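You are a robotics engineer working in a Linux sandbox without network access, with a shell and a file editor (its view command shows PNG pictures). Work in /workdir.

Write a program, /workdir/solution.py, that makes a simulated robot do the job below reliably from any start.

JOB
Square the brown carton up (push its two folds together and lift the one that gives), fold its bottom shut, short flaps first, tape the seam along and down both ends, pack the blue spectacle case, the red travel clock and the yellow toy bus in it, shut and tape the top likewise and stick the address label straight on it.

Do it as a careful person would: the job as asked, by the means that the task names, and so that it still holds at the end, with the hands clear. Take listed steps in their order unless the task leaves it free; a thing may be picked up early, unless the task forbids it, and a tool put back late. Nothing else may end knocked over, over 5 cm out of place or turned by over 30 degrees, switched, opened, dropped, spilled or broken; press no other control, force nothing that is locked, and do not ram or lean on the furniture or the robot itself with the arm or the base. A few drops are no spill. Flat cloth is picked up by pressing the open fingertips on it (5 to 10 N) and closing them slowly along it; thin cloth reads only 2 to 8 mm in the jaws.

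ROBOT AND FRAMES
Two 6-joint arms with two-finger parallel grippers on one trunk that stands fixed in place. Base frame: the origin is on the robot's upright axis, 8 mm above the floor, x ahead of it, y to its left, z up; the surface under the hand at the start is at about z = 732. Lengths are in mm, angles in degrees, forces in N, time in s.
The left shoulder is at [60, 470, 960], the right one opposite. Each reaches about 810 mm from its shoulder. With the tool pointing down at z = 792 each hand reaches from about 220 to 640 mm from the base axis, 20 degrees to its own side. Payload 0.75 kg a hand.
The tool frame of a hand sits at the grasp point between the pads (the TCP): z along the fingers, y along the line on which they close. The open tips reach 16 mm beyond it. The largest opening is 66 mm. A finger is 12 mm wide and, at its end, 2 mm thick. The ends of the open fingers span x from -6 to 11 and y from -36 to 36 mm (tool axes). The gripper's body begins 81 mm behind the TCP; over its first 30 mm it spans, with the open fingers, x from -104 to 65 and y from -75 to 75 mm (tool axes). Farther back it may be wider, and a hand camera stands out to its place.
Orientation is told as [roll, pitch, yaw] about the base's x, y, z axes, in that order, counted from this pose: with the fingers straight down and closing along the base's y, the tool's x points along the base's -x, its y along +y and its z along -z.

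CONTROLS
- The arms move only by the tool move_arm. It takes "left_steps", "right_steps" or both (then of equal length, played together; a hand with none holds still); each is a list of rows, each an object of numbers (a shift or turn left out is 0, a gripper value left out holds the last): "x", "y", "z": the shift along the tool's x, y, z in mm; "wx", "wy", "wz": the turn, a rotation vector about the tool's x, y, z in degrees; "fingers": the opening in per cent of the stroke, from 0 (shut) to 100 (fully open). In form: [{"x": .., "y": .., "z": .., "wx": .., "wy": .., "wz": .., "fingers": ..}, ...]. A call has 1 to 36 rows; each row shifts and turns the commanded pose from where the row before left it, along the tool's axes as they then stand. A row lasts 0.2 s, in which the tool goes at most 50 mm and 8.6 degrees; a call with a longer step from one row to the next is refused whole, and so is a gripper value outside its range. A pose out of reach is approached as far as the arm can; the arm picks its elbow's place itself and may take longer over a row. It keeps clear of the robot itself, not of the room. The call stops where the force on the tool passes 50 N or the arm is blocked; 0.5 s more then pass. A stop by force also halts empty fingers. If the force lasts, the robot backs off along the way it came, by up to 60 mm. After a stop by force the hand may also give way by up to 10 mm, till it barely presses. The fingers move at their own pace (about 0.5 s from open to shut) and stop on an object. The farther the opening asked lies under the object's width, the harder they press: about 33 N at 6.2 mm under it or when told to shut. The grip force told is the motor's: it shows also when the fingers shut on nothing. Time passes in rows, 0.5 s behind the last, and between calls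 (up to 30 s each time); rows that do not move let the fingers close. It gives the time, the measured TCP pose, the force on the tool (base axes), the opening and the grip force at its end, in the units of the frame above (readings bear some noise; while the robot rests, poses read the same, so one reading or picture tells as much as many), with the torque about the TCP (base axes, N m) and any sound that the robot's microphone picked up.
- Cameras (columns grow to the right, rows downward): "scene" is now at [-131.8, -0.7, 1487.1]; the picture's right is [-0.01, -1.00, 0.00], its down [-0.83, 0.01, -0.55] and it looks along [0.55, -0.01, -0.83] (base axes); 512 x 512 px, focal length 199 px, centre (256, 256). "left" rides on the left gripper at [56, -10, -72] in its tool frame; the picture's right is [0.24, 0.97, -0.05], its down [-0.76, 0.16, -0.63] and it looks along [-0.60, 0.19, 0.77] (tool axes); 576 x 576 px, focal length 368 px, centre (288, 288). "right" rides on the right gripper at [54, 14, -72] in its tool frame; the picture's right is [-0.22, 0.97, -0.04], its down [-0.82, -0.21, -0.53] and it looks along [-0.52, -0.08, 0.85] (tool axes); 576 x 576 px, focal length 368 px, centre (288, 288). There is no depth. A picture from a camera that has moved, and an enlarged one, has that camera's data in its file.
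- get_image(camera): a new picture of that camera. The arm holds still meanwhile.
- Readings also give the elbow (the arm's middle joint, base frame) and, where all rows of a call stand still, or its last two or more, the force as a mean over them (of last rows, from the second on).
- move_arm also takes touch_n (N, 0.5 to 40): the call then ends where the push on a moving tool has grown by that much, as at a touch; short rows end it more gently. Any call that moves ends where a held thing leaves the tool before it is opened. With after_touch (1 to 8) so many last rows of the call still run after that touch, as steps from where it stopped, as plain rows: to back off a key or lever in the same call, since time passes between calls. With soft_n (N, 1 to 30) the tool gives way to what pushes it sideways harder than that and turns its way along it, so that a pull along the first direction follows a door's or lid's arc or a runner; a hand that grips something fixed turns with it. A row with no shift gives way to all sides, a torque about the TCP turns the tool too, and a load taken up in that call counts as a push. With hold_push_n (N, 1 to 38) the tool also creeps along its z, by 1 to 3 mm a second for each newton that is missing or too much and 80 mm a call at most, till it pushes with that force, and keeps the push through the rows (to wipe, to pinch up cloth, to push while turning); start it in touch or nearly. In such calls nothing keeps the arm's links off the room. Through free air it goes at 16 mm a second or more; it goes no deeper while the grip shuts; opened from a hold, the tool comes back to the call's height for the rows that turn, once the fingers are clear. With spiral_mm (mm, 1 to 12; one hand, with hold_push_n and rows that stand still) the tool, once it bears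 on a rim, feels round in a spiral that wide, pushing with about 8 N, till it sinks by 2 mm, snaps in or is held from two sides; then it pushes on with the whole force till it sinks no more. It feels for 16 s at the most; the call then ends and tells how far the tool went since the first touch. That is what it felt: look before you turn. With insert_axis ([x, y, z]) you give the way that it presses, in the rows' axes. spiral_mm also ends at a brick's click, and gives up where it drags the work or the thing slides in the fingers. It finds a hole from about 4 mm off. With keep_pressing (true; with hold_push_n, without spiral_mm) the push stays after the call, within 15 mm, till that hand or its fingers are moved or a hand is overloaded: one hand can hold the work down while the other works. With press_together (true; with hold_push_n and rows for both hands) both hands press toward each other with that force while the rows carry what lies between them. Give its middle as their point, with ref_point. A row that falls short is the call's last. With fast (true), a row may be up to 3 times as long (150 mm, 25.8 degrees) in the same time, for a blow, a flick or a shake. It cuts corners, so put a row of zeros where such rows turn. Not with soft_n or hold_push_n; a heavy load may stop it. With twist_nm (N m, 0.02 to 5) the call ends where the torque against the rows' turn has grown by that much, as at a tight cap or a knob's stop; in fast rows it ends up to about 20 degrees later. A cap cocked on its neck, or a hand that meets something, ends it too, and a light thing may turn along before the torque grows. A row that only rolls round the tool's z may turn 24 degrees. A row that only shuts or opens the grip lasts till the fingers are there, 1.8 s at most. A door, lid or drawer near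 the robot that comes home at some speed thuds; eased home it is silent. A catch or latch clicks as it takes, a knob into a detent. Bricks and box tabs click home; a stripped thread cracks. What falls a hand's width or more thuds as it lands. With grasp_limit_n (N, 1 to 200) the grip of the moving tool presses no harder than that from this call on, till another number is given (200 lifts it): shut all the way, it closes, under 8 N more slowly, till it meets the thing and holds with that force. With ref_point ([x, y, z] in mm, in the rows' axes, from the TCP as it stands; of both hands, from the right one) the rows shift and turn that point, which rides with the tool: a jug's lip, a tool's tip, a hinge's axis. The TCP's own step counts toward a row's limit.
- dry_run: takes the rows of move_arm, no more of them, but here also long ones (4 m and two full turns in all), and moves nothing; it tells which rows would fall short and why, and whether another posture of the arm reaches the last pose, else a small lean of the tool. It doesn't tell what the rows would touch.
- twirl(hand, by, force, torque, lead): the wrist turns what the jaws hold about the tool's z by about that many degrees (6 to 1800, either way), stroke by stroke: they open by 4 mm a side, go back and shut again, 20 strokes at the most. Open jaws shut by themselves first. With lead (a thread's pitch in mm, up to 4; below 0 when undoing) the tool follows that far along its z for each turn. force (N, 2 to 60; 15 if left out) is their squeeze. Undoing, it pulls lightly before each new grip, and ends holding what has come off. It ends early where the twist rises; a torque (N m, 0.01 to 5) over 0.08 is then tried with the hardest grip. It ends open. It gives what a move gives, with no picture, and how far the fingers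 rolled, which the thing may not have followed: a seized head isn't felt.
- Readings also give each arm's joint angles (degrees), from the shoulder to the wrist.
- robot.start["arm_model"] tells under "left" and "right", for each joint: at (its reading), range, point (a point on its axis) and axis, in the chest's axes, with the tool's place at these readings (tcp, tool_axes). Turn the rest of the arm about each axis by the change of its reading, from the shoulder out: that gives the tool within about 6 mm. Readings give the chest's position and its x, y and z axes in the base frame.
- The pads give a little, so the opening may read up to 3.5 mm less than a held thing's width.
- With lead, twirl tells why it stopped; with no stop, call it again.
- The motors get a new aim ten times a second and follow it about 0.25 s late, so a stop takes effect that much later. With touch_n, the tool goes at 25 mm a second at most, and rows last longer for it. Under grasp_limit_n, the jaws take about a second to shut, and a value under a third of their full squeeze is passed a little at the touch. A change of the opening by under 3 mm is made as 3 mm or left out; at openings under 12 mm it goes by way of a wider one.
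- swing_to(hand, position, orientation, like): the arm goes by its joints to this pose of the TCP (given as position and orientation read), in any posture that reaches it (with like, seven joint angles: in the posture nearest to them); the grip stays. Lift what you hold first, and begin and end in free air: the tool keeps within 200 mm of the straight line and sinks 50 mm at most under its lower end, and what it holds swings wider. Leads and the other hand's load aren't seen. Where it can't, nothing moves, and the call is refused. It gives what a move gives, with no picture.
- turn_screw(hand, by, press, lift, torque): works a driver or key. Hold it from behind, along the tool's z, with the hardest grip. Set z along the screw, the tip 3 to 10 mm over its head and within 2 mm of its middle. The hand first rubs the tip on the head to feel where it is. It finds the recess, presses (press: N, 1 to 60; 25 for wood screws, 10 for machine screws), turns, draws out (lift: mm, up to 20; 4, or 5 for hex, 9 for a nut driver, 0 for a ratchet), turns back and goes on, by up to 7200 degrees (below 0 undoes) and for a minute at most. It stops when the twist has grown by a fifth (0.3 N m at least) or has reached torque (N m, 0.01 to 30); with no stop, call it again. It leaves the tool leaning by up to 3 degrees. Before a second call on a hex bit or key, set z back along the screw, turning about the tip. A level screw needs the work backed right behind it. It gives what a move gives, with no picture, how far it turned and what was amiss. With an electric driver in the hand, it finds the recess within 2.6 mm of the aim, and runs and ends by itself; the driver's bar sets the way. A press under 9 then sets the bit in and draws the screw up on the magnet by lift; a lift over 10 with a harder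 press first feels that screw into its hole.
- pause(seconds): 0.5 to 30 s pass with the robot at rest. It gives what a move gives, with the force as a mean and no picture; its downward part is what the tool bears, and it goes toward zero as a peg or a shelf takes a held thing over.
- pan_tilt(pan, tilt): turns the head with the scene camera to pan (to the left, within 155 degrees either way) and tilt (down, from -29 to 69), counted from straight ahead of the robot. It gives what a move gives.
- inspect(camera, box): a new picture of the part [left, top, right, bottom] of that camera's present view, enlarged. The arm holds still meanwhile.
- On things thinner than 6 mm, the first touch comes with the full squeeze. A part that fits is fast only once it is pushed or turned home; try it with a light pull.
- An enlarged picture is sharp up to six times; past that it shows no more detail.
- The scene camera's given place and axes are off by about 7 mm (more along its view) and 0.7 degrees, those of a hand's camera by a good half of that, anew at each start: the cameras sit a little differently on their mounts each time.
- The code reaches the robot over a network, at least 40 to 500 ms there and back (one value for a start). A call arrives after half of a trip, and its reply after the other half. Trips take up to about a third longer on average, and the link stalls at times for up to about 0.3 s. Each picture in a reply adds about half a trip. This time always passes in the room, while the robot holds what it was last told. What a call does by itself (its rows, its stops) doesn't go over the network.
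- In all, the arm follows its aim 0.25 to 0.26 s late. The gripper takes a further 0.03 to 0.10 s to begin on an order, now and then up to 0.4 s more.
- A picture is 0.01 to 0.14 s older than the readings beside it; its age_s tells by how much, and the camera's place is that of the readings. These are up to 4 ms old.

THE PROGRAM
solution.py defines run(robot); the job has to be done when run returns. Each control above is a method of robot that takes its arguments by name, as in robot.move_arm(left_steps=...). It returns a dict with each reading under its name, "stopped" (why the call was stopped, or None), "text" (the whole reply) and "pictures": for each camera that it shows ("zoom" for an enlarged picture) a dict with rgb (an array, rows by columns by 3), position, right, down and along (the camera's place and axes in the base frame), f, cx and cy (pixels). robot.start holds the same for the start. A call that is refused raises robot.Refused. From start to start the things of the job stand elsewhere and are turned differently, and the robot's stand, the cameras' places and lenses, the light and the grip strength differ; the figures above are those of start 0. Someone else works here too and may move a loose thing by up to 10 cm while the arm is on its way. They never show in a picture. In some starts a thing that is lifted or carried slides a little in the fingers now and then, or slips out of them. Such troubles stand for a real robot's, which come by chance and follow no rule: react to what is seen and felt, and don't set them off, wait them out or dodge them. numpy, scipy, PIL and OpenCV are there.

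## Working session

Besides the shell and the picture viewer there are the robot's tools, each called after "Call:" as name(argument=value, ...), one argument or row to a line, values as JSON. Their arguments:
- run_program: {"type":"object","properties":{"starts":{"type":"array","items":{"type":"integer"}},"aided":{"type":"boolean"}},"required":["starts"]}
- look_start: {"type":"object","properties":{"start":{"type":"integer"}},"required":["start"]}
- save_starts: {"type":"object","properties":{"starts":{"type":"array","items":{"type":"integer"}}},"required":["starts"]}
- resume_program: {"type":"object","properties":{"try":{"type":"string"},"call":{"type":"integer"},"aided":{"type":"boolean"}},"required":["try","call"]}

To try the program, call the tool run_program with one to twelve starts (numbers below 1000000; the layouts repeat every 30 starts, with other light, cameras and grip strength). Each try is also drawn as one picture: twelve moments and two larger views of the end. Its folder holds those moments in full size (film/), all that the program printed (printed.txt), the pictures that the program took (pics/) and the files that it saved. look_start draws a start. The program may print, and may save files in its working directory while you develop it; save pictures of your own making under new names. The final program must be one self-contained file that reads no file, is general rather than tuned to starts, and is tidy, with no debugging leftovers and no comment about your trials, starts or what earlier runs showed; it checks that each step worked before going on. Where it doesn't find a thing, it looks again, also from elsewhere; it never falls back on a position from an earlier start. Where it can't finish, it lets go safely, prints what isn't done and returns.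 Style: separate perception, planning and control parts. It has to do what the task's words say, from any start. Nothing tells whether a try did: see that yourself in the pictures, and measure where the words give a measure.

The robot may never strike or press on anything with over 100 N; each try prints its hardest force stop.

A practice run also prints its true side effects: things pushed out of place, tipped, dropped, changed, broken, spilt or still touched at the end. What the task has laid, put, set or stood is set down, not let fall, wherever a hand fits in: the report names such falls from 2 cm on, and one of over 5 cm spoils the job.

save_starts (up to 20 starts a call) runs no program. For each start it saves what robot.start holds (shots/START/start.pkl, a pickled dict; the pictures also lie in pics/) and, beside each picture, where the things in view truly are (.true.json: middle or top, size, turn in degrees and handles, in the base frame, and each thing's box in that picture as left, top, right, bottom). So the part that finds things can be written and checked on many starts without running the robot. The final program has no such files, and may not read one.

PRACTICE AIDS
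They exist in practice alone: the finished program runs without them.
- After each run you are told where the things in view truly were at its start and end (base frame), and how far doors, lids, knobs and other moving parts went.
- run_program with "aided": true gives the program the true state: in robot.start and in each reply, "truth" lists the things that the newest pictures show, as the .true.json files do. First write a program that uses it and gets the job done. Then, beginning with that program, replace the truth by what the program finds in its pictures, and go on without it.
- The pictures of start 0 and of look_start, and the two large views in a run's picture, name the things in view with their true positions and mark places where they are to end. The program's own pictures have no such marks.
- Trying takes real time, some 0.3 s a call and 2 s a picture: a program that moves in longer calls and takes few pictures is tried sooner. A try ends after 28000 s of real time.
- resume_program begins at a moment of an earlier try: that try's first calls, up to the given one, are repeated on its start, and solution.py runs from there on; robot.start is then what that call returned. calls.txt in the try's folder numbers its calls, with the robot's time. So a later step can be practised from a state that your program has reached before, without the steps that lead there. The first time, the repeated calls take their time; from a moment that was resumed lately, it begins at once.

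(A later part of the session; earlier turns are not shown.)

Call:
run_program(
  starts=[1,15,18,20,24,25,27,29,5,8,10,17],
  aided=true,
)

```text
start 1: the program ran to its end; ended at 1202 s after 378 calls; force stops 0; side effects: none; picture: runs/112_start1/film.png
truly, at the start (base frame, mm): brown carton middle [354.0, -271.0, 740.0], turned -58.0 degrees; blue spectacle case middle [379.0, 180.0, 756.0], turned -50.0 degrees; brown carton inside top [316.0, -294.0, 812.0], turned -58.0 degrees; red travel clock middle [481.0, 92.0, 751.0], turned -58.0 degrees; yellow toy bus middle [360.0, -28.0, 757.0], turned -12.0 degrees; address label middle [475.0, -39.0, 814.0], turned -88.0 degrees; brown carton front bottom flap middle [281.0, -317.0, 740.0], turned to 0.0 degrees (shut 90.0, open 0.0); brown carton left bottom flap middle [265.0, -285.0, 747.0], turned to 0.0 degrees (shut 90.0, open 0.0); brown carton left wall middle [335.0, -241.0, 747.0], turned to 2.0 degrees (shut 90.0, open 0.0); brown carton back bottom flap middle [355.0, -435.0, 749.0], turned to 0.0 degrees (shut 90.0, open 0.0); label feeder middle [501.0, -38.0, 776.0], turned -88.0 degrees; brown carton back wall middle [428.0, -389.0, 749.0], turned to 178.0 degrees (shut 90.0, open 0.0); brown carton left top flap middle [405.0, -197.0, 747.0], turned to 0.0 degrees (shut 90.0, open 0.0); brown carton front top flap middle [427.0, -225.0, 740.0], turned to 0.0 degrees (shut 90.0, open 0.0); brown carton back top flap middle [501.0, -344.0, 749.0], turned to 0.0 degrees (shut 90.0, open 0.0); red tape gun middle [395.0, -605.0, 767.0], turned 20.0 degrees
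truly, at the end (base frame, mm): brown carton middle [410.0, -93.0, 868.0], turned -53.0 degrees; blue spectacle case middle [379.0, 180.0, 756.0], turned -50.0 degrees; brown carton inside top [387.0, -111.0, 788.0], turned -53.0 degrees; red travel clock middle [481.0, 92.0, 751.0], turned -58.0 degrees; yellow toy bus middle [350.0, 70.0, 757.0], turned -12.0 degrees; address label middle [475.0, -39.0, 814.0], turned -88.0 degrees; red tape gun middle [397.0, -605.0, 767.0], turned 18.0 degrees; brown carton right top flap middle [392.0, -245.0, 889.0], turned to -0.0 degrees (shut 90.0, open 0.0); brown carton back top flap middle [282.0, -198.0, 848.0], turned to 0.8 degrees (shut 90.0, open 0.0)
truly, parts that move: brown carton front bottom flap turns from 90 (shut) to 0 (open) degrees: 0 at the start, -1.5 to 90.4 on the way, 90.3 at the end; brown carton left bottom flap turns from 90 (shut) to 0 (open) degrees: 0 at the start, 0 to 162.7 on the way, 89.9 at the end; brown carton left wall turns from 90 (shut) to 0 (open) degrees: 2 at the start, 2 to 135 on the way, 87.6 at the end; brown carton back bottom flap turns from 90 (shut) to 0 (open) degrees: 0 at the start, -23.3 to 90.4 on the way, 90.3 at the end; brown carton back wall turns from 90 (shut) to 0 (open) degrees: 178 at the start, 45 to 178 on the way, 92.4 at the end; brown carton left top flap turns from 90 (shut) to 0 (open) degrees: 0 at the start, 0 to 0 on the way, -0 at the end; brown carton front top flap turns from 90 (shut) to 0 (open) degrees: 0 at the start, -0.3 to 7.5 on the way, 1.4 at the end; brown carton back top flap turns from 90 (shut) to 0 (open) degrees: 0 at the start, 0 to 4.4 on the way, 0.8 at the end
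Once more, since a short flap did not go in.
Once more, since the right hand has missed or lost what it was to hold.
Once more, since the right hand has missed or lost what it was to hold.
Once more, since the tape gun was not at its place.
Once more, since the carton has not come round.
FAILED turn_over #378 Trouble('the carton is not to be seen in the shape that it should have')

start 15: the program ran to its end; ended at 986 s after 395 calls; force stops 0; side effects: none; picture: runs/112_start15/film.png
truly, at the start (base frame, mm): blue spectacle case middle [322.0, -76.0, 764.0], turned -120.0 degrees; brown carton inside top [233.0, -404.0, 820.0], turned -111.0 degrees; red travel clock middle [584.0, 41.0, 761.0], turned -32.0 degrees; yellow toy bus middle [463.0, -9.0, 766.0], turned 85.0 degrees; address label middle [534.0, -173.0, 822.0], turned -110.0 degrees; brown carton left top flap middle [364.0, -416.0, 755.0], turned to 0.0 degrees (shut 90.0, open 0.0); brown carton front top flap middle [356.0, -451.0, 748.0], turned to 0.0 degrees (shut 90.0, open 0.0); brown carton left wall middle [287.0, -387.0, 755.0], turned to 2.0 degrees (shut 90.0, open 0.0); brown carton left bottom flap middle [210.0, -358.0, 755.0], turned to 0.0 degrees (shut 90.0, open 0.0); brown carton back top flap middle [306.0, -581.0, 757.0], turned to 0.0 degrees (shut 90.0, open 0.0); brown carton back wall middle [225.0, -551.0, 757.0], turned to 178.0 degrees (shut 90.0, open 0.0); parcel leaflet middle [680.0, -509.0, 879.0], turned -102.0 degrees; label feeder middle [559.0, -182.0, 784.0], turned -110.0 degrees; red tape gun middle [280.0, -753.0, 776.0], turned -47.0 degrees
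truly, at the end (base frame, mm): brown carton middle [282.0, -135.0, 868.0], turned -41.0 degrees; blue spectacle case middle [410.0, 172.0, 764.0], turned 165.0 degrees; brown carton inside top [329.0, -80.0, 913.0], turned -41.0 degrees; red travel clock middle [584.0, 41.0, 761.0], turned -32.0 degrees; yellow toy bus middle [463.0, -9.0, 766.0], turned 85.0 degrees; address label middle [534.0, -173.0, 822.0], turned -110.0 degrees; brown carton left top flap middle [250.0, -12.0, 786.0], turned to 0.0 degrees (shut 90.0, open 0.0); brown carton left wall middle [250.0, -12.0, 868.0], turned to 87.9 degrees (shut 90.0, open 0.0); brown carton back wall middle [379.0, -29.0, 868.0], turned to 92.1 degrees (shut 90.0, open 0.0); brown carton left bottom flap middle [276.0, -36.0, 915.0], turned to 90.0 degrees (shut 90.0, open 0.0); brown carton back bottom flap middle [356.0, -56.0, 919.0], turned to 90.3 degrees (shut 90.0, open 0.0); brown carton front top flap middle [283.0, -134.0, 782.0], turned to 1.4 degrees (shut 90.0, open 0.0); brown carton front bottom flap middle [305.0, -108.0, 919.0], turned to 90.2 degrees (shut 90.0, open 0.0); label feeder middle [559.0, -182.0, 784.0], turned -110.0 degrees; red tape gun middle [283.0, -755.0, 776.0], turned -48.0 degrees
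truly, parts that move: brown carton left top flap turns from 90 (shut) to 0 (open) degrees: 0 at the start, 0 to 0 on the way, 0 at the end; brown carton front top flap turns from 90 (shut) to 0 (open) degrees: 0 at the start, -0.2 to 3.4 on the way, 1.4 at the end; brown carton left wall turns from 90 (shut) to 0 (open) degrees: 2 at the start, 2 to 135 on the way, 87.9 at the end; brown carton left bottom flap turns from 90 (shut) to 0 (open) degrees: 0 at the start, 0 to 157.3 on the way, 90 at the end; brown carton back top flap turns from 90 (shut) to 0 (open) degrees: 0 at the start, -1.2 to 1.2 on the way, -0.4 at the end; brown carton back wall turns from 90 (shut) to 0 (open) degrees: 178 at the start, 45 to 178 on the way, 92.1 at the end; brown carton front bottom flap turns from 90 (shut) to 0 (open) degrees: 0 at the start, -0.3 to 90.5 on the way, 90.2 at the end; brown carton back bottom flap turns from 90 (shut) to 0 (open) degrees: 0 at the start, -17 to 90.5 on the way, 90.3 at the end
Once more, since the tape gun had to be laid ready.
Once more, since the tape gun was not at its place.
Once more, since the toy bus had to be pulled nearer.
Once more, since the toy bus is not where it was.
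Once more, since the toy bus is not where it was.
Once more, since the left hand has missed or lost what it was to hold.
Once more, since the toy bus is not where it was.
Once more, since the toy bus is not where it was.
Once more, since the toy bus is not where it was.
Once more, since the toy bus is not where it was.
Once more, since the left hand has missed or lost what it was to hold.
Once more, since the left hand has missed or lost what it was to hold.
Once more, since the left hand has missed or lost what it was to hold.
FAILED turn_over #395 Trouble('the left hand has missed or lost what it was to hold')

start 18: the program ran to its end; ended at 1566 s after 546 calls; force stops 0; side effects: none; picture: runs/112_start18/film.png
truly, at the start (base frame, mm): brown carton middle [395.0, -230.0, 745.0], turned -96.0 degrees; blue spectacle case middle [391.0, 228.0, 761.0], turned 56.0 degrees; brown carton inside top [351.0, -225.0, 817.0], turned -96.0 degrees; red travel clock middle [580.0, 145.0, 757.0], turned -39.0 degrees; yellow toy bus middle [367.0, 90.0, 763.0], turned 152.0 degrees; address label middle [501.0, -50.0, 819.0], turned -60.0 degrees; brown carton back wall middle [381.0, -369.0, 754.0], turned to 178.0 degrees (shut 90.0, open 0.0); brown carton back top flap middle [467.0, -378.0, 754.0], turned to 0.0 degrees (shut 90.0, open 0.0); brown carton front top flap middle [481.0, -239.0, 745.0], turned to 0.0 degrees (shut 90.0, open 0.0); brown carton left wall middle [399.0, -195.0, 752.0], turned to 2.0 degrees (shut 90.0, open 0.0); brown carton left top flap middle [481.0, -203.0, 752.0], turned to 0.0 degrees (shut 90.0, open 0.0); brown carton back bottom flap middle [295.0, -360.0, 754.0], turned to 0.0 degrees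 (shut 90.0, open 0.0); brown carton front bottom flap middle [310.0, -221.0, 745.0], turned to 0.0 degrees (shut 90.0, open 0.0); brown carton left bottom flap middle [317.0, -186.0, 752.0], turned to 0.0 degrees (shut 90.0, open 0.0); label feeder middle [523.0, -37.0, 781.0], turned -60.0 degrees; parcel leaflet middle [700.0, -357.0, 876.0], turned -105.0 degrees
truly, at the end (base frame, mm): brown carton middle [385.0, -178.0, 796.0], turned -41.0 degrees; blue spectacle case middle [375.0, -233.0, 768.0], turned -39.0 degrees; red travel clock middle [340.0, -249.0, 801.0], turned -43.0 degrees; yellow toy bus middle [323.0, -273.0, 768.0], turned 143.0 degrees; address label middle [348.0, -216.0, 849.0], turned -129.0 degrees; red tape gun middle [358.0, -604.0, 773.0], turned -44.0 degrees; brown carton back top flap middle [318.0, -263.0, 847.0], turned to 90.1 degrees (shut 90.0, open 0.0); brown carton right top flap middle [393.0, -281.0, 843.0], turned to 89.9 degrees (shut 90.0, open 0.0); brown carton back wall middle [294.0, -290.0, 796.0], turned to 92.1 degrees (shut 90.0, open 0.0); brown carton right wall middle [420.0, -304.0, 796.0], turned to 87.9 degrees (shut 90.0, open 0.0); brown carton front top flap middle [361.0, -205.0, 847.0], turned to 90.2 degrees (shut 90.0, open 0.0); brown carton left top flap middle [286.0, -186.0, 843.0], turned to 89.9 degrees (shut 90.0, open 0.0)
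truly, parts that move: brown carton back wall turns from 90 (shut) to 0 (open) degrees: 178 at the start, 45 to 178 on the way, 92.1 at the end; brown carton back top flap turns from 90 (shut) to 0 (open) degrees: 0 at the start, -69.7 to 90.3 on the way, 90.1 at the end; brown carton front top flap turns from 90 (shut) to 0 (open) degrees: 0 at the start, -74.7 to 90.3 on the way, 90.2 at the end; brown carton left wall turns from 90 (shut) to 0 (open) degrees: 2 at the start, 2 to 135 on the way, 87.9 at the end; brown carton left top flap turns from 90 (shut) to 0 (open) degrees: 0 at the start, 0 to 165.4 on the way, 89.9 at the end; brown carton back bottom flap turns from 90 (shut) to 0 (open) degrees: 0 at the start, -15.5 to 90.4 on the way, 90 at the end; brown carton front bottom flap turns from 90 (shut) to 0 (open) degrees: 0 at the start, 0 to 90.4 on the way, 90 at the end; brown carton left bottom flap turns from 90 (shut) to 0 (open) degrees: 0 at the start, 0 to 157.2 on the way, 89.7 at the end
Once more, since the tape gun had to be laid ready.
Once more, since the tape gun was not at its place.
Once more, since the tape gun was not at its place.

start 20: the program ran to its end; ended at 655 s after 285 calls; force stops 0; side effects: none; picture: runs/112_start20/film.png
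truly, at the start (base frame, mm): brown carton middle [463.0, -174.0, 749.0], turned -72.0 degrees; blue spectacle case middle [442.0, 22.0, 764.0], turned -80.0 degrees; brown carton inside top [421.0, -188.0, 821.0], turned -72.0 degrees; red travel clock middle [424.0, 174.0, 759.0], turned -30.0 degrees; yellow toy bus middle [630.0, 321.0, 766.0], turned -26.0 degrees; address label middle [596.0, 77.0, 822.0], turned -83.0 degrees; brown carton left bottom flap middle [374.0, -167.0, 755.0], turned to 0.0 degrees (shut 90.0, open 0.0); brown carton front bottom flap middle [381.0, -201.0, 749.0], turned to 0.0 degrees (shut 90.0, open 0.0); brown carton left wall middle [452.0, -141.0, 755.0], turned to 2.0 degrees (shut 90.0, open 0.0); label feeder middle [621.0, 81.0, 784.0], turned -83.0 degrees; brown carton left top flap middle [530.0, -115.0, 755.0], turned to 0.0 degrees (shut 90.0, open 0.0); brown carton back bottom flap middle [425.0, -334.0, 757.0], turned to 0.0 degrees (shut 90.0, open 0.0); brown carton front top flap middle [545.0, -147.0, 749.0], turned to 0.0 degrees (shut 90.0, open 0.0); brown carton back wall middle [507.0, -307.0, 757.0], turned to 178.0 degrees (shut 90.0, open 0.0); brown carton back top flap middle [589.0, -280.0, 757.0], turned to 0.0 degrees (shut 90.0, open 0.0)
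truly, at the end (base frame, mm): brown carton middle [386.0, -183.0, 868.0], turned -36.0 degrees; blue spectacle case middle [383.0, 297.0, 764.0], turned -81.0 degrees; brown carton inside top [428.0, -124.0, 913.0], turned -36.0 degrees; red travel clock middle [503.0, 168.0, 759.0], turned -29.0 degrees; yellow toy bus middle [630.0, 321.0, 766.0], turned -26.0 degrees; address label middle [596.0, 77.0, 822.0], turned -83.0 degrees; brown carton left wall middle [342.0, -62.0, 868.0], turned to 88.9 degrees (shut 90.0, open 0.0); brown carton left bottom flap middle [371.0, -84.0, 915.0], turned to 90.0 degrees (shut 90.0, open 0.0); brown carton left top flap middle [342.0, -62.0, 786.0], turned to 0.0 degrees (shut 90.0, open 0.0); brown carton front bottom flap middle [407.0, -154.0, 919.0], turned to 90.0 degrees (shut 90.0, open 0.0); brown carton back bottom flap middle [451.0, -97.0, 919.0], turned to 90.3 degrees (shut 90.0, open 0.0); brown carton back wall middle [472.0, -68.0, 868.0], turned to 91.1 degrees (shut 90.0, open 0.0); brown carton front top flap middle [386.0, -182.0, 782.0], turned to 1.1 degrees (shut 90.0, open 0.0); brown carton right wall middle [516.0, -188.0, 868.0], turned to 88.9 degrees (shut 90.0, open 0.0); label feeder middle [621.0, 81.0, 784.0], turned -83.0 degrees
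truly, parts that move: brown carton left bottom flap turns from 90 (shut) to 0 (open) degrees: 0 at the start, 0 to 159.8 on the way, 90 at the end; brown carton front bottom flap turns from 90 (shut) to 0 (open) degrees: 0 at the start, -5.6 to 90.3 on the way, 90 at the end; brown carton left wall turns from 90 (shut) to 0 (open) degrees: 2 at the start, 2 to 135 on the way, 88.9 at the end; brown carton left top flap turns from 90 (shut) to 0 (open) degrees: 0 at the start, 0 to 0 on the way, 0 at the end; brown carton back bottom flap turns from 90 (shut) to 0 (open) degrees: 0 at the start, -15.4 to 90.4 on the way, 90.3 at the end; brown carton front top flap turns from 90 (shut) to 0 (open) degrees: 0 at the start, -0.4 to 1.8 on the way, 1.1 at the end; brown carton back wall turns from 90 (shut) to 0 (open) degrees: 178 at the start, 45 to 178 on the way, 91.1 at the end; brown carton back top flap turns from 90 (shut) to 0 (open) degrees: 0 at the start, -0.1 to 2.4 on the way, 0.6 at the end
Once more, since the right hand has missed or lost what it was to hold.
FAILED tape_bottom #285 Trouble('the tape gun is nowhere to be seen')

start 24: the program ran to its end; ended at 1365 s after 538 calls; force stops 0; side effects: none; picture: runs/112_start24/film.png
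truly, at the start (base frame, mm): blue spectacle case middle [451.0, 59.0, 762.0], turned -98.0 degrees; brown carton inside top [421.0, -176.0, 818.0], turned -122.0 degrees; red travel clock middle [440.0, 224.0, 757.0], turned 16.0 degrees; yellow toy bus middle [366.0, 2.0, 763.0], turned 84.0 degrees; address label middle [610.0, 69.0, 819.0], turned -129.0 degrees; brown carton front bottom flap middle [385.0, -154.0, 746.0], turned to 0.0 degrees (shut 90.0, open 0.0); brown carton back bottom flap middle [312.0, -273.0, 755.0], turned to 0.0 degrees (shut 90.0, open 0.0); brown carton left bottom flap middle [407.0, -126.0, 752.0], turned to 0.0 degrees (shut 90.0, open 0.0); label feeder middle [630.0, 52.0, 782.0], turned -129.0 degrees; brown carton left wall middle [477.0, -169.0, 752.0], turned to 2.0 degrees (shut 90.0, open 0.0); brown carton back wall middle [385.0, -318.0, 755.0], turned to 178.0 degrees (shut 90.0, open 0.0); brown carton left top flap middle [547.0, -213.0, 752.0], turned to 0.0 degrees (shut 90.0, open 0.0); brown carton front top flap middle [532.0, -245.0, 746.0], turned to 0.0 degrees (shut 90.0, open 0.0); brown carton back top flap middle [459.0, -364.0, 755.0], turned to 0.0 degrees (shut 90.0, open 0.0)
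truly, at the end (base frame, mm): brown carton middle [431.0, -71.0, 797.0], turned -18.0 degrees; blue spectacle case middle [440.0, -125.0, 769.0], turned -16.0 degrees; red travel clock middle [427.0, -151.0, 801.0], turned 70.0 degrees; yellow toy bus middle [417.0, -179.0, 768.0], turned 157.0 degrees; address label middle [420.0, -120.0, 849.0], turned -107.0 degrees; red tape gun middle [443.0, -543.0, 773.0], turned 12.0 degrees
truly, parts that move: brown carton front bottom flap turns from 90 (shut) to 0 (open) degrees: 0 at the start, 0 to 90.3 on the way, 90 at the end; brown carton back bottom flap turns from 90 (shut) to 0 (open) degrees: 0 at the start, -15.5 to 90.4 on the way, 90 at the end; brown carton left bottom flap turns from 90 (shut) to 0 (open) degrees: 0 at the start, 0 to 161.9 on the way, 89.7 at the end; brown carton left wall turns from 90 (shut) to 0 (open) degrees: 2 at the start, 2 to 135 on the way, 87.2 at the end; brown carton back wall turns from 90 (shut) to 0 (open) degrees: 178 at the start, 45 to 178 on the way, 92.8 at the end; brown carton left top flap turns from 90 (shut) to 0 (open) degrees: 0 at the start, 0 to 166 on the way, 90.4 at the end; brown carton front top flap turns from 90 (shut) to 0 (open) degrees: 0 at the start, -76.8 to 90.3 on the way, 90.3 at the end; brown carton back top flap turns from 90 (shut) to 0 (open) degrees: 0 at the start, -65.3 to 90.3 on the way, 89.9 at the end
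Once more, since the long flaps do not stay in.

start 25: the program ran to its end; ended at 511 s after 245 calls; force stops 0; side effects: none; picture: runs/112_start25/film.png
truly, at the start (base frame, mm): brown carton middle [322.0, -161.0, 738.0], turned -101.0 degrees; blue spectacle case middle [492.0, 220.0, 756.0], turned -95.0 degrees; brown carton inside top [279.0, -152.0, 810.0], turned -101.0 degrees; red travel clock middle [372.0, 12.0, 749.0], turned -44.0 degrees; yellow toy bus middle [353.0, 178.0, 757.0], turned -118.0 degrees; address label middle [516.0, 12.0, 812.0], turned -97.0 degrees; brown carton back top flap middle [379.0, -316.0, 747.0], turned to 0.0 degrees (shut 90.0, open 0.0); brown carton front top flap middle [407.0, -178.0, 738.0], turned to 0.0 degrees (shut 90.0, open 0.0); brown carton left top flap middle [410.0, -143.0, 745.0], turned to 0.0 degrees (shut 90.0, open 0.0); brown carton back wall middle [295.0, -298.0, 747.0], turned to 178.0 degrees (shut 90.0, open 0.0); brown carton left wall middle [329.0, -127.0, 745.0], turned to 2.0 degrees (shut 90.0, open 0.0); parcel leaflet middle [685.0, -345.0, 869.0], turned -104.0 degrees; label feeder middle [542.0, 9.0, 774.0], turned -97.0 degrees; brown carton back bottom flap middle [210.0, -281.0, 747.0], turned to 0.0 degrees (shut 90.0, open 0.0); brown carton left bottom flap middle [249.0, -110.0, 745.0], turned to 0.0 degrees (shut 90.0, open 0.0); red tape gun middle [348.0, -570.0, 765.0], turned -44.0 degrees
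truly, at the end (base frame, mm): brown carton middle [367.0, -198.0, 858.0], turned -36.0 degrees; blue spectacle case middle [492.0, 220.0, 756.0], turned -95.0 degrees; brown carton inside top [409.0, -140.0, 903.0], turned -36.0 degrees; red travel clock middle [353.0, 328.0, 749.0], turned -19.0 degrees; yellow toy bus middle [353.0, 178.0, 757.0], turned -118.0 degrees; address label middle [516.0, 12.0, 812.0], turned -97.0 degrees; red tape gun middle [348.0, -570.0, 765.0], turned -44.0 degrees; brown carton front bottom flap middle [367.0, -199.0, 944.0], turned to -1.5 degrees (shut 90.0, open 0.0); brown carton right bottom flap middle [480.0, -189.0, 930.0], turned to 45.8 degrees (shut 90.0, open 0.0)
truly, parts that move: brown carton back top flap turns from 90 (shut) to 0 (open) degrees: 0 at the start, 0 to 12.8 on the way, 1.5 at the end; brown carton front top flap turns from 90 (shut) to 0 (open) degrees: 0 at the start, -0.1 to 1 on the way, -0 at the end; brown carton left top flap turns from 90 (shut) to 0 (open) degrees: 0 at the start, 0 to 0 on the way, 0 at the end; brown carton back wall turns from 90 (shut) to 0 (open) degrees: 178 at the start, 45 to 178 on the way, 93.8 at the end; brown carton left wall turns from 90 (shut) to 0 (open) degrees: 2 at the start, 2 to 135 on the way, 86.2 at the end; brown carton back bottom flap turns from 90 (shut) to 0 (open) degrees: 0 at the start, -15.8 to 0.3 on the way, -3.8 at the end; brown carton left bottom flap turns from 90 (shut) to 0 (open) degrees: 0 at the start, 0 to 105.5 on the way, 53.6 at the end; brown carton front bottom flap turns from 90 (shut) to 0 (open) degrees: 0 at the start, -4.3 to 0.6 on the way, -1.5 at the end
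FAILED shut_bottom #245 Cramped('there is no room for the hands')

start 27: the program ran to its end; ended at 1466 s after 506 calls; force stops 13, the hardest at 76 N; side effects: none; picture: runs/112_start27/film.png
truly, at the start (base frame, mm): brown carton middle [387.0, -181.0, 738.0], turned -86.0 degrees; blue spectacle case middle [361.0, 254.0, 756.0], turned -29.0 degrees; brown carton inside top [342.0, -184.0, 810.0], turned -86.0 degrees; red travel clock middle [587.0, 147.0, 750.0], turned 139.0 degrees; yellow toy bus middle [356.0, -12.0, 757.0], turned -134.0 degrees; address label middle [557.0, -7.0, 812.0], turned -92.0 degrees; brown carton left bottom flap middle [302.0, -152.0, 745.0], turned to 0.0 degrees (shut 90.0, open 0.0); brown carton left wall middle [384.0, -146.0, 745.0], turned to 2.0 degrees (shut 90.0, open 0.0); brown carton front bottom flap middle [300.0, -187.0, 738.0], turned to 0.0 degrees (shut 90.0, open 0.0); brown carton left top flap middle [466.0, -140.0, 745.0], turned to 0.0 degrees (shut 90.0, open 0.0); brown carton back bottom flap middle [311.0, -327.0, 747.0], turned to 0.0 degrees (shut 90.0, open 0.0); brown carton front top flap middle [473.0, -175.0, 738.0], turned to 0.0 degrees (shut 90.0, open 0.0); brown carton back wall middle [397.0, -320.0, 747.0], turned to 178.0 degrees (shut 90.0, open 0.0); brown carton back top flap middle [483.0, -314.0, 747.0], turned to 0.0 degrees (shut 90.0, open 0.0); label feeder middle [583.0, -8.0, 774.0], turned -92.0 degrees
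truly, at the end (base frame, mm): brown carton middle [437.0, -26.0, 789.0], turned -43.0 degrees; blue spectacle case middle [435.0, -75.0, 763.0], turned 131.0 degrees; brown carton inside top [388.0, -78.0, 744.0], turned -43.0 degrees; red travel clock middle [392.0, -90.0, 797.0], turned 138.0 degrees; yellow toy bus middle [371.0, -110.0, 762.0], turned -43.0 degrees; address label middle [397.0, -62.0, 842.0], turned -133.0 degrees; red tape gun middle [333.0, -569.0, 766.0], turned 47.0 degrees
truly, parts that move: brown carton left bottom flap turns from 90 (shut) to 0 (open) degrees: 0 at the start, 0 to 156.5 on the way, 89.7 at the end; brown carton left wall turns from 90 (shut) to 0 (open) degrees: 2 at the start, 2 to 135 on the way, 89 at the end; brown carton front bottom flap turns from 90 (shut) to 0 (open) degrees: 0 at the start, 0 to 90.3 on the way, 90 at the end; brown carton left top flap turns from 90 (shut) to 0 (open) degrees: 0 at the start, 0 to 167.3 on the way, 90 at the end; brown carton back bottom flap turns from 90 (shut) to 0 (open) degrees: 0 at the start, -16.6 to 90.4 on the way, 90 at the end; brown carton front top flap turns from 90 (shut) to 0 (open) degrees: 0 at the start, -73.8 to 90.3 on the way, 90.3 at the end; brown carton back wall turns from 90 (shut) to 0 (open) degrees: 178 at the start, 45 to 178 on the way, 91 at the end; brown carton back top flap turns from 90 (shut) to 0 (open) degrees: 0 at the start, -71.6 to 90.3 on the way, 90 at the end
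Once more, since the spectacle case had to be laid ready.

start 29: the program ran to its end; ended at 1584 s after 552 calls; force stops 0; side effects: none; picture: runs/112_start29/film.png
truly, at the start (base frame, mm): brown carton middle [493.0, -97.0, 750.0], turned -91.0 degrees; blue spectacle case middle [300.0, 330.0, 767.0], turned -109.0 degrees; brown carton inside top [448.0, -97.0, 821.0], turned -91.0 degrees; red travel clock middle [663.0, 160.0, 760.0], turned -93.0 degrees; yellow toy bus middle [334.0, 182.0, 767.0], turned -160.0 degrees; address label middle [498.0, 134.0, 823.0], turned -90.0 degrees; brown carton front bottom flap middle [407.0, -96.0, 750.0], turned to 0.0 degrees (shut 90.0, open 0.0); brown carton left bottom flap middle [411.0, -61.0, 756.0], turned to 0.0 degrees (shut 90.0, open 0.0); brown carton back bottom flap middle [405.0, -236.0, 758.0], turned to 0.0 degrees (shut 90.0, open 0.0); label feeder middle [523.0, 134.0, 785.0], turned -90.0 degrees; brown carton left wall middle [493.0, -62.0, 756.0], turned to 2.0 degrees (shut 90.0, open 0.0); brown carton back wall middle [491.0, -237.0, 758.0], turned to 178.0 degrees (shut 90.0, open 0.0); brown carton left top flap middle [576.0, -63.0, 756.0], turned to 0.0 degrees (shut 90.0, open 0.0); brown carton front top flap middle [579.0, -98.0, 750.0], turned to 0.0 degrees (shut 90.0, open 0.0); brown carton back top flap middle [578.0, -238.0, 758.0], turned to 0.0 degrees (shut 90.0, open 0.0); red tape gun middle [515.0, -452.0, 777.0], turned 31.0 degrees
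truly, at the end (base frame, mm): brown carton middle [420.0, -65.0, 800.0], turned -36.0 degrees; blue spectacle case middle [421.0, -125.0, 774.0], turned 147.0 degrees; red travel clock middle [386.0, -144.0, 804.0], turned 143.0 degrees; yellow toy bus middle [372.0, -167.0, 772.0], turned 145.0 degrees; address label middle [390.0, -106.0, 853.0], turned -126.0 degrees
truly, parts that move: brown carton front bottom flap turns from 90 (shut) to 0 (open) degrees: 0 at the start, 0 to 90.6 on the way, 90 at the end; brown carton left bottom flap turns from 90 (shut) to 0 (open) degrees: 0 at the start, 0 to 164.2 on the way, 89.8 at the end; brown carton back bottom flap turns from 90 (shut) to 0 (open) degrees: 0 at the start, -15.5 to 90.6 on the way, 90 at the end; brown carton left wall turns from 90 (shut) to 0 (open) degrees: 2 at the start, 2 to 135 on the way, 87.2 at the end; brown carton back wall turns from 90 (shut) to 0 (open) degrees: 178 at the start, 45 to 178 on the way, 92.8 at the end; brown carton left top flap turns from 90 (shut) to 0 (open) degrees: 0 at the start, 0 to 168.9 on the way, 91 at the end; brown carton front top flap turns from 90 (shut) to 0 (open) degrees: 0 at the start, -76.1 to 90.4 on the way, 90.3 at the end; brown carton back top flap turns from 90 (shut) to 0 (open) degrees: 0 at the start, -67.3 to 90.3 on the way, 90.2 at the end
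Once more, since the travel clock had to be pulled nearer.
Once more, since the right hand has missed or lost what it was to hold.
Once more, since the right hand has missed or lost what it was to hold.
Once more, since the long flaps do not stay in.

start 5: the program ran to its end; ended at 3624 s after 1276 calls; force stops 0; side effects: none; picture: runs/112_start5/film.png
truly, at the start (base frame, mm): brown carton middle [360.0, -204.0, 747.0], turned -89.0 degrees; blue spectacle case middle [367.0, 181.0, 764.0], turned -167.0 degrees; brown carton inside top [315.0, -205.0, 819.0], turned -89.0 degrees; red travel clock middle [522.0, 252.0, 758.0], turned -119.0 degrees; yellow toy bus middle [310.0, -5.0, 764.0], turned 15.0 degrees; address label middle [515.0, -9.0, 821.0], turned -69.0 degrees; brown carton left top flap middle [442.0, -168.0, 754.0], turned to 0.0 degrees (shut 90.0, open 0.0); brown carton front top flap middle [446.0, -203.0, 747.0], turned to 0.0 degrees (shut 90.0, open 0.0); brown carton left wall middle [359.0, -169.0, 754.0], turned to 2.0 degrees (shut 90.0, open 0.0); brown carton back wall middle [362.0, -344.0, 756.0], turned to 178.0 degrees (shut 90.0, open 0.0); brown carton back top flap middle [448.0, -343.0, 756.0], turned to 0.0 degrees (shut 90.0, open 0.0); brown carton left bottom flap middle [277.0, -170.0, 754.0], turned to 0.0 degrees (shut 90.0, open 0.0); brown carton front bottom flap middle [274.0, -205.0, 747.0], turned to 0.0 degrees (shut 90.0, open 0.0); brown carton back bottom flap middle [276.0, -345.0, 756.0], turned to 0.0 degrees (shut 90.0, open 0.0); label feeder middle [539.0, 1.0, 783.0], turned -69.0 degrees; parcel leaflet middle [719.0, -317.0, 878.0], turned -85.0 degrees
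truly, at the end (base frame, mm): brown carton middle [322.0, 44.0, 798.0], turned -17.0 degrees; blue spectacle case middle [313.0, -24.0, 772.0], turned 159.0 degrees; red travel clock middle [288.0, -60.0, 802.0], turned 167.0 degrees; yellow toy bus middle [285.0, -70.0, 768.0], turned 165.0 degrees; address label middle [515.0, -8.0, 821.0], turned -69.0 degrees; red tape gun middle [435.0, -570.0, 775.0], turned -26.0 degrees
truly, parts that move: brown carton left top flap turns from 90 (shut) to 0 (open) degrees: 0 at the start, 0 to 169.3 on the way, 99.9 at the end; brown carton front top flap turns from 90 (shut) to 0 (open) degrees: 0 at the start, -85.2 to 91.2 on the way, 90.1 at the end; brown carton left wall turns from 90 (shut) to 0 (open) degrees: 2 at the start, 2 to 135 on the way, 90.6 at the end; brown carton back wall turns from 90 (shut) to 0 (open) degrees: 178 at the start, 45 to 178 on the way, 89.4 at the end; brown carton back top flap turns from 90 (shut) to 0 (open) degrees: 0 at the start, -68.9 to 90.3 on the way, 90 at the end; brown carton left bottom flap turns from 90 (shut) to 0 (open) degrees: 0 at the start, 0 to 161.6 on the way, 89.7 at the end; brown carton front bottom flap turns from 90 (shut) to 0 (open) degrees: 0 at the start, -1.3 to 90.3 on the way, 89.9 at the end; brown carton back bottom flap turns from 90 (shut) to 0 (open) degrees: 0 at the start, -14.7 to 90.4 on the way, 89.9 at the end
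Once more, since a short flap did not go in.
Once more, since the carton has not come round.
Once more, since the carton has not come round.
Once more, since the long flaps jam.
Once more, since the long flaps jam.
Once more, since the long flaps jam.
Once more, since the long flaps jam.
Once more, since the long flaps do not stay in.
Once more, since the long flaps do not stay in.
Once more, since the long flaps do not stay in.
Once more, since the long flaps do not stay in.
Once more, since the long flaps do not stay in.
Once more, since the long flaps do not stay in.
Once more, since the long flaps do not stay in.
Once more, since the long flaps do not stay in.
Once more, since the long flaps do not stay in.
Once more, since the long flaps do not stay in.
Once more, since the tape has gaps.
Once more, since the hands have missed or lost the carton.
Once more, since the hands have missed or lost the carton.
Once more, since the hands have missed or lost the carton.
Once more, since the hands have missed or lost the carton.
Once more, since the hands have missed or lost the carton.
Once more, since the hands have missed or lost the carton.
Once more, since the hands have missed or lost the carton.
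FAILED stick_label #1276 Cramped('there is no room for the hands')

start 8: the program ran to its end; ended at 742 s after 304 calls; force stops 0; side effects: none; picture: runs/112_start8/film.png
truly, at the start (base frame, mm): blue spectacle case middle [570.0, 256.0, 751.0], turned 130.0 degrees; brown carton inside top [393.0, -150.0, 807.0], turned -91.0 degrees; red travel clock middle [433.0, 32.0, 746.0], turned 152.0 degrees; yellow toy bus middle [473.0, 128.0, 752.0], turned 114.0 degrees; address label middle [580.0, 30.0, 808.0], turned -97.0 degrees; brown carton left bottom flap middle [356.0, -114.0, 741.0], turned to 0.0 degrees (shut 90.0, open 0.0); brown carton front bottom flap middle [351.0, -149.0, 735.0], turned to 0.0 degrees (shut 90.0, open 0.0); brown carton left wall middle [438.0, -116.0, 741.0], turned to 2.0 degrees (shut 90.0, open 0.0); brown carton back bottom flap middle [348.0, -289.0, 744.0], turned to 0.0 degrees (shut 90.0, open 0.0); brown carton back wall middle [434.0, -291.0, 744.0], turned to 178.0 degrees (shut 90.0, open 0.0); brown carton left top flap middle [520.0, -118.0, 741.0], turned to 0.0 degrees (shut 90.0, open 0.0); brown carton front top flap middle [523.0, -153.0, 735.0], turned to 0.0 degrees (shut 90.0, open 0.0); brown carton back top flap middle [520.0, -293.0, 744.0], turned to 0.0 degrees (shut 90.0, open 0.0); label feeder middle [606.0, 27.0, 771.0], turned -97.0 degrees
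truly, at the end (base frame, mm): brown carton middle [473.0, -37.0, 786.0], turned -45.0 degrees; blue spectacle case middle [467.0, -87.0, 758.0], turned 125.0 degrees; brown carton inside top [423.0, -89.0, 741.0], turned -45.0 degrees; red travel clock middle [456.0, 318.0, 746.0], turned 76.0 degrees; yellow toy bus middle [414.0, -123.0, 757.0], turned 134.0 degrees; address label middle [580.0, 30.0, 808.0], turned -97.0 degrees; red tape gun middle [481.0, -646.0, 762.0], turned -49.0 degrees
truly, parts that move: brown carton left bottom flap turns from 90 (shut) to 0 (open) degrees: 0 at the start, 0 to 160.1 on the way, 89.9 at the end; brown carton front bottom flap turns from 90 (shut) to 0 (open) degrees: 0 at the start, 0 to 90.3 on the way, 90.1 at the end; brown carton left wall turns from 90 (shut) to 0 (open) degrees: 2 at the start, 2 to 135 on the way, 87.3 at the end; brown carton back bottom flap turns from 90 (shut) to 0 (open) degrees: 0 at the start, -17.4 to 90.4 on the way, 90.2 at the end; brown carton back wall turns from 90 (shut) to 0 (open) degrees: 178 at the start, 45 to 178 on the way, 92.7 at the end; brown carton left top flap turns from 90 (shut) to 0 (open) degrees: 0 at the start, 0 to 0 on the way, -0 at the end; brown carton front top flap turns from 90 (shut) to 0 (open) degrees: 0 at the start, -75.2 to 1.7 on the way, -36.4 at the end; brown carton back top flap turns from 90 (shut) to 0 (open) degrees: 0 at the start, -64.9 to 1.1 on the way, -31 at the end
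Once more, since the toy bus is not in the carton.
FAILED pack #304 Trouble('the toy bus is out of reach')

start 10: the program ran to its end; ended at 854 s after 406 calls; force stops 1, the hardest at 59 N; side effects: none; picture: runs/112_start10/film.png
truly, at the start (base frame, mm): brown carton middle [402.0, -170.0, 748.0], turned -109.0 degrees; blue spectacle case middle [388.0, 142.0, 763.0], turned 30.0 degrees; brown carton inside top [359.0, -156.0, 819.0], turned -109.0 degrees; red travel clock middle [526.0, 250.0, 760.0], turned 143.0 degrees; yellow toy bus middle [367.0, 28.0, 766.0], turned 27.0 degrees; address label middle [551.0, 71.0, 821.0], turned -95.0 degrees; brown carton left wall middle [413.0, -137.0, 754.0], turned to 2.0 degrees (shut 90.0, open 0.0); brown carton left bottom flap middle [335.0, -110.0, 754.0], turned to 0.0 degrees (shut 90.0, open 0.0); brown carton front bottom flap middle [320.0, -142.0, 748.0], turned to 0.0 degrees (shut 90.0, open 0.0); brown carton back wall middle [357.0, -303.0, 756.0], turned to 178.0 degrees (shut 90.0, open 0.0); brown carton back bottom flap middle [275.0, -275.0, 756.0], turned to 0.0 degrees (shut 90.0, open 0.0); brown carton left top flap middle [491.0, -163.0, 754.0], turned to 0.0 degrees (shut 90.0, open 0.0); brown carton front top flap middle [483.0, -198.0, 748.0], turned to 0.0 degrees (shut 90.0, open 0.0); brown carton back top flap middle [438.0, -330.0, 756.0], turned to 0.0 degrees (shut 90.0, open 0.0); label feeder middle [577.0, 68.0, 783.0], turned -95.0 degrees; red tape gun middle [456.0, -530.0, 775.0], turned -2.0 degrees
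truly, at the end (base frame, mm): brown carton middle [347.0, -168.0, 867.0], turned -40.0 degrees; blue spectacle case middle [388.0, 142.0, 763.0], turned 30.0 degrees; brown carton inside top [393.0, -113.0, 912.0], turned -40.0 degrees; red travel clock middle [526.0, 250.0, 760.0], turned 143.0 degrees; yellow toy bus middle [360.0, 326.0, 766.0], turned -1.0 degrees; address label middle [551.0, 71.0, 821.0], turned -95.0 degrees; brown carton front bottom flap middle [346.0, -169.0, 954.0], turned to -1.4 degrees (shut 90.0, open 0.0); red tape gun middle [456.0, -530.0, 775.0], turned -2.0 degrees
truly, parts that move: brown carton left wall turns from 90 (shut) to 0 (open) degrees: 2 at the start, 2 to 135 on the way, 86.9 at the end; brown carton left bottom flap turns from 90 (shut) to 0 (open) degrees: 0 at the start, 0 to 81.8 on the way, 48.4 at the end; brown carton front bottom flap turns from 90 (shut) to 0 (open) degrees: 0 at the start, -11.7 to 0.1 on the way, -1.4 at the end; brown carton back wall turns from 90 (shut) to 0 (open) degrees: 178 at the start, 45 to 178 on the way, 93.1 at the end; brown carton back bottom flap turns from 90 (shut) to 0 (open) degrees: 0 at the start, -16.4 to 0 on the way, -4.2 at the end; brown carton left top flap turns from 90 (shut) to 0 (open) degrees: 0 at the start, 0 to 0 on the way, -0 at the end; brown carton front top flap turns from 90 (shut) to 0 (open) degrees: 0 at the start, 0 to 2.4 on the way, 2.3 at the end; brown carton back top flap turns from 90 (shut) to 0 (open) degrees: 0 at the start, -0.5 to 14.4 on the way, -0.5 at the end
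FAILED shut_bottom #406 Trouble('the short flaps do not stay down')

start 17: the program ran to its end; ended at 1307 s after 475 calls; force stops 0; side effects: none; picture: runs/112_start17/film.png
truly, at the start (base frame, mm): brown carton middle [393.0, -90.0, 751.0], turned -99.0 degrees; blue spectacle case middle [341.0, 110.0, 768.0], turned -87.0 degrees; brown carton inside top [349.0, -83.0, 823.0], turned -99.0 degrees; red travel clock middle [490.0, 281.0, 763.0], turned -161.0 degrees; yellow toy bus middle [320.0, 336.0, 768.0], turned -118.0 degrees; address label middle [551.0, 56.0, 824.0], turned -58.0 degrees; brown carton left bottom flap middle [316.0, -43.0, 757.0], turned to 0.0 degrees (shut 90.0, open 0.0); brown carton front bottom flap middle [307.0, -77.0, 751.0], turned to 0.0 degrees (shut 90.0, open 0.0); brown carton back bottom flap middle [287.0, -215.0, 760.0], turned to 0.0 degrees (shut 90.0, open 0.0); brown carton left wall middle [398.0, -55.0, 757.0], turned to 2.0 degrees (shut 90.0, open 0.0); brown carton back wall middle [372.0, -228.0, 760.0], turned to 178.0 degrees (shut 90.0, open 0.0); label feeder middle [573.0, 69.0, 787.0], turned -58.0 degrees; brown carton left top flap middle [479.0, -67.0, 757.0], turned to 0.0 degrees (shut 90.0, open 0.0); brown carton front top flap middle [478.0, -102.0, 751.0], turned to 0.0 degrees (shut 90.0, open 0.0); brown carton back top flap middle [457.0, -241.0, 760.0], turned to 0.0 degrees (shut 90.0, open 0.0)
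truly, at the end (base frame, mm): brown carton middle [427.0, -76.0, 802.0], turned -43.0 degrees; blue spectacle case middle [413.0, -131.0, 775.0], turned -44.0 degrees; red travel clock middle [380.0, -144.0, 806.0], turned -135.0 degrees; yellow toy bus middle [352.0, -163.0, 771.0], turned -40.0 degrees; address label middle [394.0, -114.0, 854.0], turned -133.0 degrees; red tape gun middle [427.0, -480.0, 778.0], turned 41.0 degrees
truly, parts that move: brown carton left bottom flap turns from 90 (shut) to 0 (open) degrees: 0 at the start, 0 to 156.1 on the way, 89.7 at the end; brown carton front bottom flap turns from 90 (shut) to 0 (open) degrees: 0 at the start, 0 to 90.3 on the way, 90 at the end; brown carton back bottom flap turns from 90 (shut) to 0 (open) degrees: 0 at the start, -16.4 to 90.4 on the way, 90 at the end; brown carton left wall turns from 90 (shut) to 0 (open) degrees: 2 at the start, 2 to 135 on the way, 88.1 at the end; brown carton back wall turns from 90 (shut) to 0 (open) degrees: 178 at the start, 45 to 178 on the way, 91.9 at the end; brown carton left top flap turns from 90 (shut) to 0 (open) degrees: 0 at the start, 0 to 162.8 on the way, 89.9 at the end; brown carton front top flap turns from 90 (shut) to 0 (open) degrees: 0 at the start, -76.6 to 90.4 on the way, 90.2 at the end; brown carton back top flap turns from 90 (shut) to 0 (open) degrees: 0 at the start, -65.9 to 90.3 on the way, 90.1 at the end
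```

```bash
cd /workdir; bash dev/s.sh 112_start1 tape_bottom | sed 's/np.float64//g' | cut -c1-150 | head -70; ls runs/112_start1/p3[3-7]*.png | xargs -n1 basename | tr '\n' ' '
```

```text
## 112_start1
== tape_bottom done #304 t=726
#306 t=732 view [329,-196,860] -44 90
  carton q=0.36 len=1160 [323,-193,858] yaw -43 corner 86.7 [90,90,90,90]
site [289,-57,-44]
#309 t=752 view [329,-196,860] -44 90
  carton q=0.32 len=900 [323,-193,858] yaw -43 corner 86.7 [90,90,90,90]
#310 squeeze L [247,-90,844] sf[4,2,0] F[0,0,0] w0 R [441,-262,844] sf[-2,0,0] F[-1,-2,0] w0
#311 squeeze L [266,-99,845] sf[-2,-1,-1] F[-1,4,1] w0 R [429,-251,845] sf[-2,0,-1] F[3,0,-1] w0
#312 squeeze L [266,-100,845] sf[-2,0,-1] F[-6,9,1] w0 R [428,-251,845] sf[-1,0,-1] F[8,-5,0] w0
#313 squeeze L [267,-99,915] sf[-2,-1,-5] F[-6,6,-1] w0 R [425,-252,908] sf[1,2,1] F[5,-6,-2] w0
#314 squeeze L [275,-60,913] sf[-1,0,-4] F[-4,0,-1] w0 R [433,-214,908] sf[0,1,2] F[3,-5,0] w0
#315 squeeze L [276,-58,862] sf[-3,-2,1] F[-5,5,0] w0 R [432,-214,862] sf[0,0,0] F[6,-6,1] w0
#316 squeeze L [276,-58,857] sf[-3,-2,1] F[-5,5,1] w0 R [432,-214,858] sf[0,0,-1] F[6,-6,0] w0
#317 squeeze L [277,-58,852] sf[-3,-2,0] F[-6,5,1] w0 R [432,-214,853] sf[0,1,-1] F[7,-6,0] w0
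#318 squeeze L [276,-58,846] sf[-3,-2,2] F[-6,5,0] w0 R [432,-214,848] sf[0,1,-1] F[6,-6,1] w0
#319 squeeze L [275,-59,845] sf[-2,-1,-2] F[-7,6,2] w0 R [432,-214,845] sf[0,1,-3] F[4,-7,2] w0
#320 squeeze L [273,-62,842] sf[1,2,-5] F[-8,7,4] w0 R [433,-214,839] sf[0,1,-2] F[4,-7,2] w0
#321 squeeze L [274,-59,843] sf[-1,-1,-2] F[0,-3,-2] w0 R [433,-214,842] sf[-1,1,-2] F[2,1,-2] w0
#322 squeeze L [260,-46,898] sf[0,-1,-1] F[-1,0,-1] w0 R [447,-228,897] sf[-1,3,0] F[0,0,-1] w0
#325 t=783 view  [367,-130,884] -47 180
  carton q=0.32 len=2696 [365,-133,739] yaw -46 corner 93 [3,-1,0,-1]
site [350,-130,-49]
#329 t=812 view [367,-130,884] -47 180
  carton q=0.33 len=2464 [365,-134,739] yaw -46 corner 93 [3,-1,0,-1]
#330 squeeze L [248,-58,809] sf[2,-2,-3] F[0,1,2] w0 R [426,-248,805] sf[0,0,2] F[-3,0,1] w0
#331 squeeze L [262,-71,809] sf[0,-2,-2] F[0,2,1] w0 R [417,-236,808] sf[-3,1,-1] F[3,0,-2] w0
#332 squeeze L [264,-74,810] sf[-2,1,-3] F[-8,10,1] w0 R [416,-235,808] sf[-2,0,-1] F[6,-6,0] w0
#333 squeeze L [264,-74,920] sf[-2,1,-6] F[-4,5,-2] w0 R [413,-236,915] sf[1,2,-1] F[6,-6,-2] w0
#334 squeeze L [280,-46,919] sf[-3,0,-5] F[-3,3,-2] w0 R [419,-218,916] sf[1,3,-2] F[3,-4,-1] w0
#335 squeeze L [275,-50,846] sf[2,4,-12] F[-12,14,9] w0 R [421,-216,836] sf[-1,1,-1] F[5,-8,2] w0
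#336 squeeze L [275,-53,846] sf[2,7,-17] F[-12,18,13] w0 R [423,-218,831] sf[-3,3,-1] F[4,-8,4] w0
#337 squeeze L [272,-56,846] sf[5,10,-22] F[-14,21,16] w0 R [422,-219,826] sf[-2,4,-1] F[4,-8,3] w0
#338 squeeze L [275,-53,829] sf[2,7,-10] F[-6,7,2] w0 R [422,-219,821] sf[-2,4,-1] F[4,-6,1] w0
#339 squeeze L [277,-52,828] sf[0,6,-14] F[-8,12,7] w0 R [423,-219,817] sf[-3,3,-2] F[4,-6,2] w0
#340 squeeze L [277,-52,828] sf[0,7,-19] F[-12,17,13] w0 R [423,-219,813] sf[-3,4,-4] F[4,-6,2] w0
#341 squeeze L [280,-50,824] sf[-3,4,-12] F[2,-2,0] w0 R [424,-220,814] sf[-4,4,-1] F[2,-1,-2] w0
#342 squeeze L [264,-33,871] sf[1,0,-2] F[2,-2,-2] w0 R [433,-229,870] sf[-1,1,0] F[0,0,-2] w0
#345 t=849 view  [410,-93,868] -53 128
#346 t=849 view  [410,-93,868] -53 128
  carton q=0.11 len=2878 NONE
#347 t=849 view  [410,-93,868] -53 128
#348 t=849 view  [410,-93,868] -53 128
  carton q=0.10 len=2909 NONE
#352 t=934 view  [410,-93,868] -53 128
#353 t=934 view  [410,-93,868] -53 128
  carton q=0.11 len=1409 NONE
#357 t=980 view  [410,-93,868] -53 128
#358 t=980 view  [410,-93,868] -53 128
  carton q=0.18 len=2479 [426,-198,739] yaw -156.3 corner 82.3 [-28,4,-15,25]
PRINT Once more,since the carton has not come round.
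#362 t=1024 view  [410,-93,868] -53 128
#363 t=1024 view  [410,-93,868] -53 128
  carton q=0.22 len=1262 NONE
#364 t=1024 view  [410,-93,868] -53 128
#365 t=1024 view  [410,-93,868] -53 128
  carton q=0.38 len=1681 NONE
#369 t=1116 view  [410,-93,868] -53 128
#370 t=1116 view  [410,-93,868] -53 128
  carton q=0.11 len=2800 NONE
#374 t=1158 view  [410,-93,868] -53 128
#375 t=1158 view  [410,-93,868] -53 128
  carton q=0.17 len=1242 NONE
<run_path>.Trouble: the carton is not to be seen in the shape that it should have

PRINT FAILED turn_over #378 Trouble('the carton is not to be seen in the shape that it should have')
p345_look_at_carton.png p346_look_at_carton.png p347_look_at_carton.png p348_look_at_carton.png p352_look_at_carton.png p353_look_at_carton.png p357_look_at_carton.png p358_look_at_carton.png p362_look_at_carton.png p363_look_at_carton.png p364_look_at_carton.png p365_look_at_carton.png p369_look_at_carton.png p370_look_at_carton.png p374_look_at_carton.png p375_look_at_carton.png 
```

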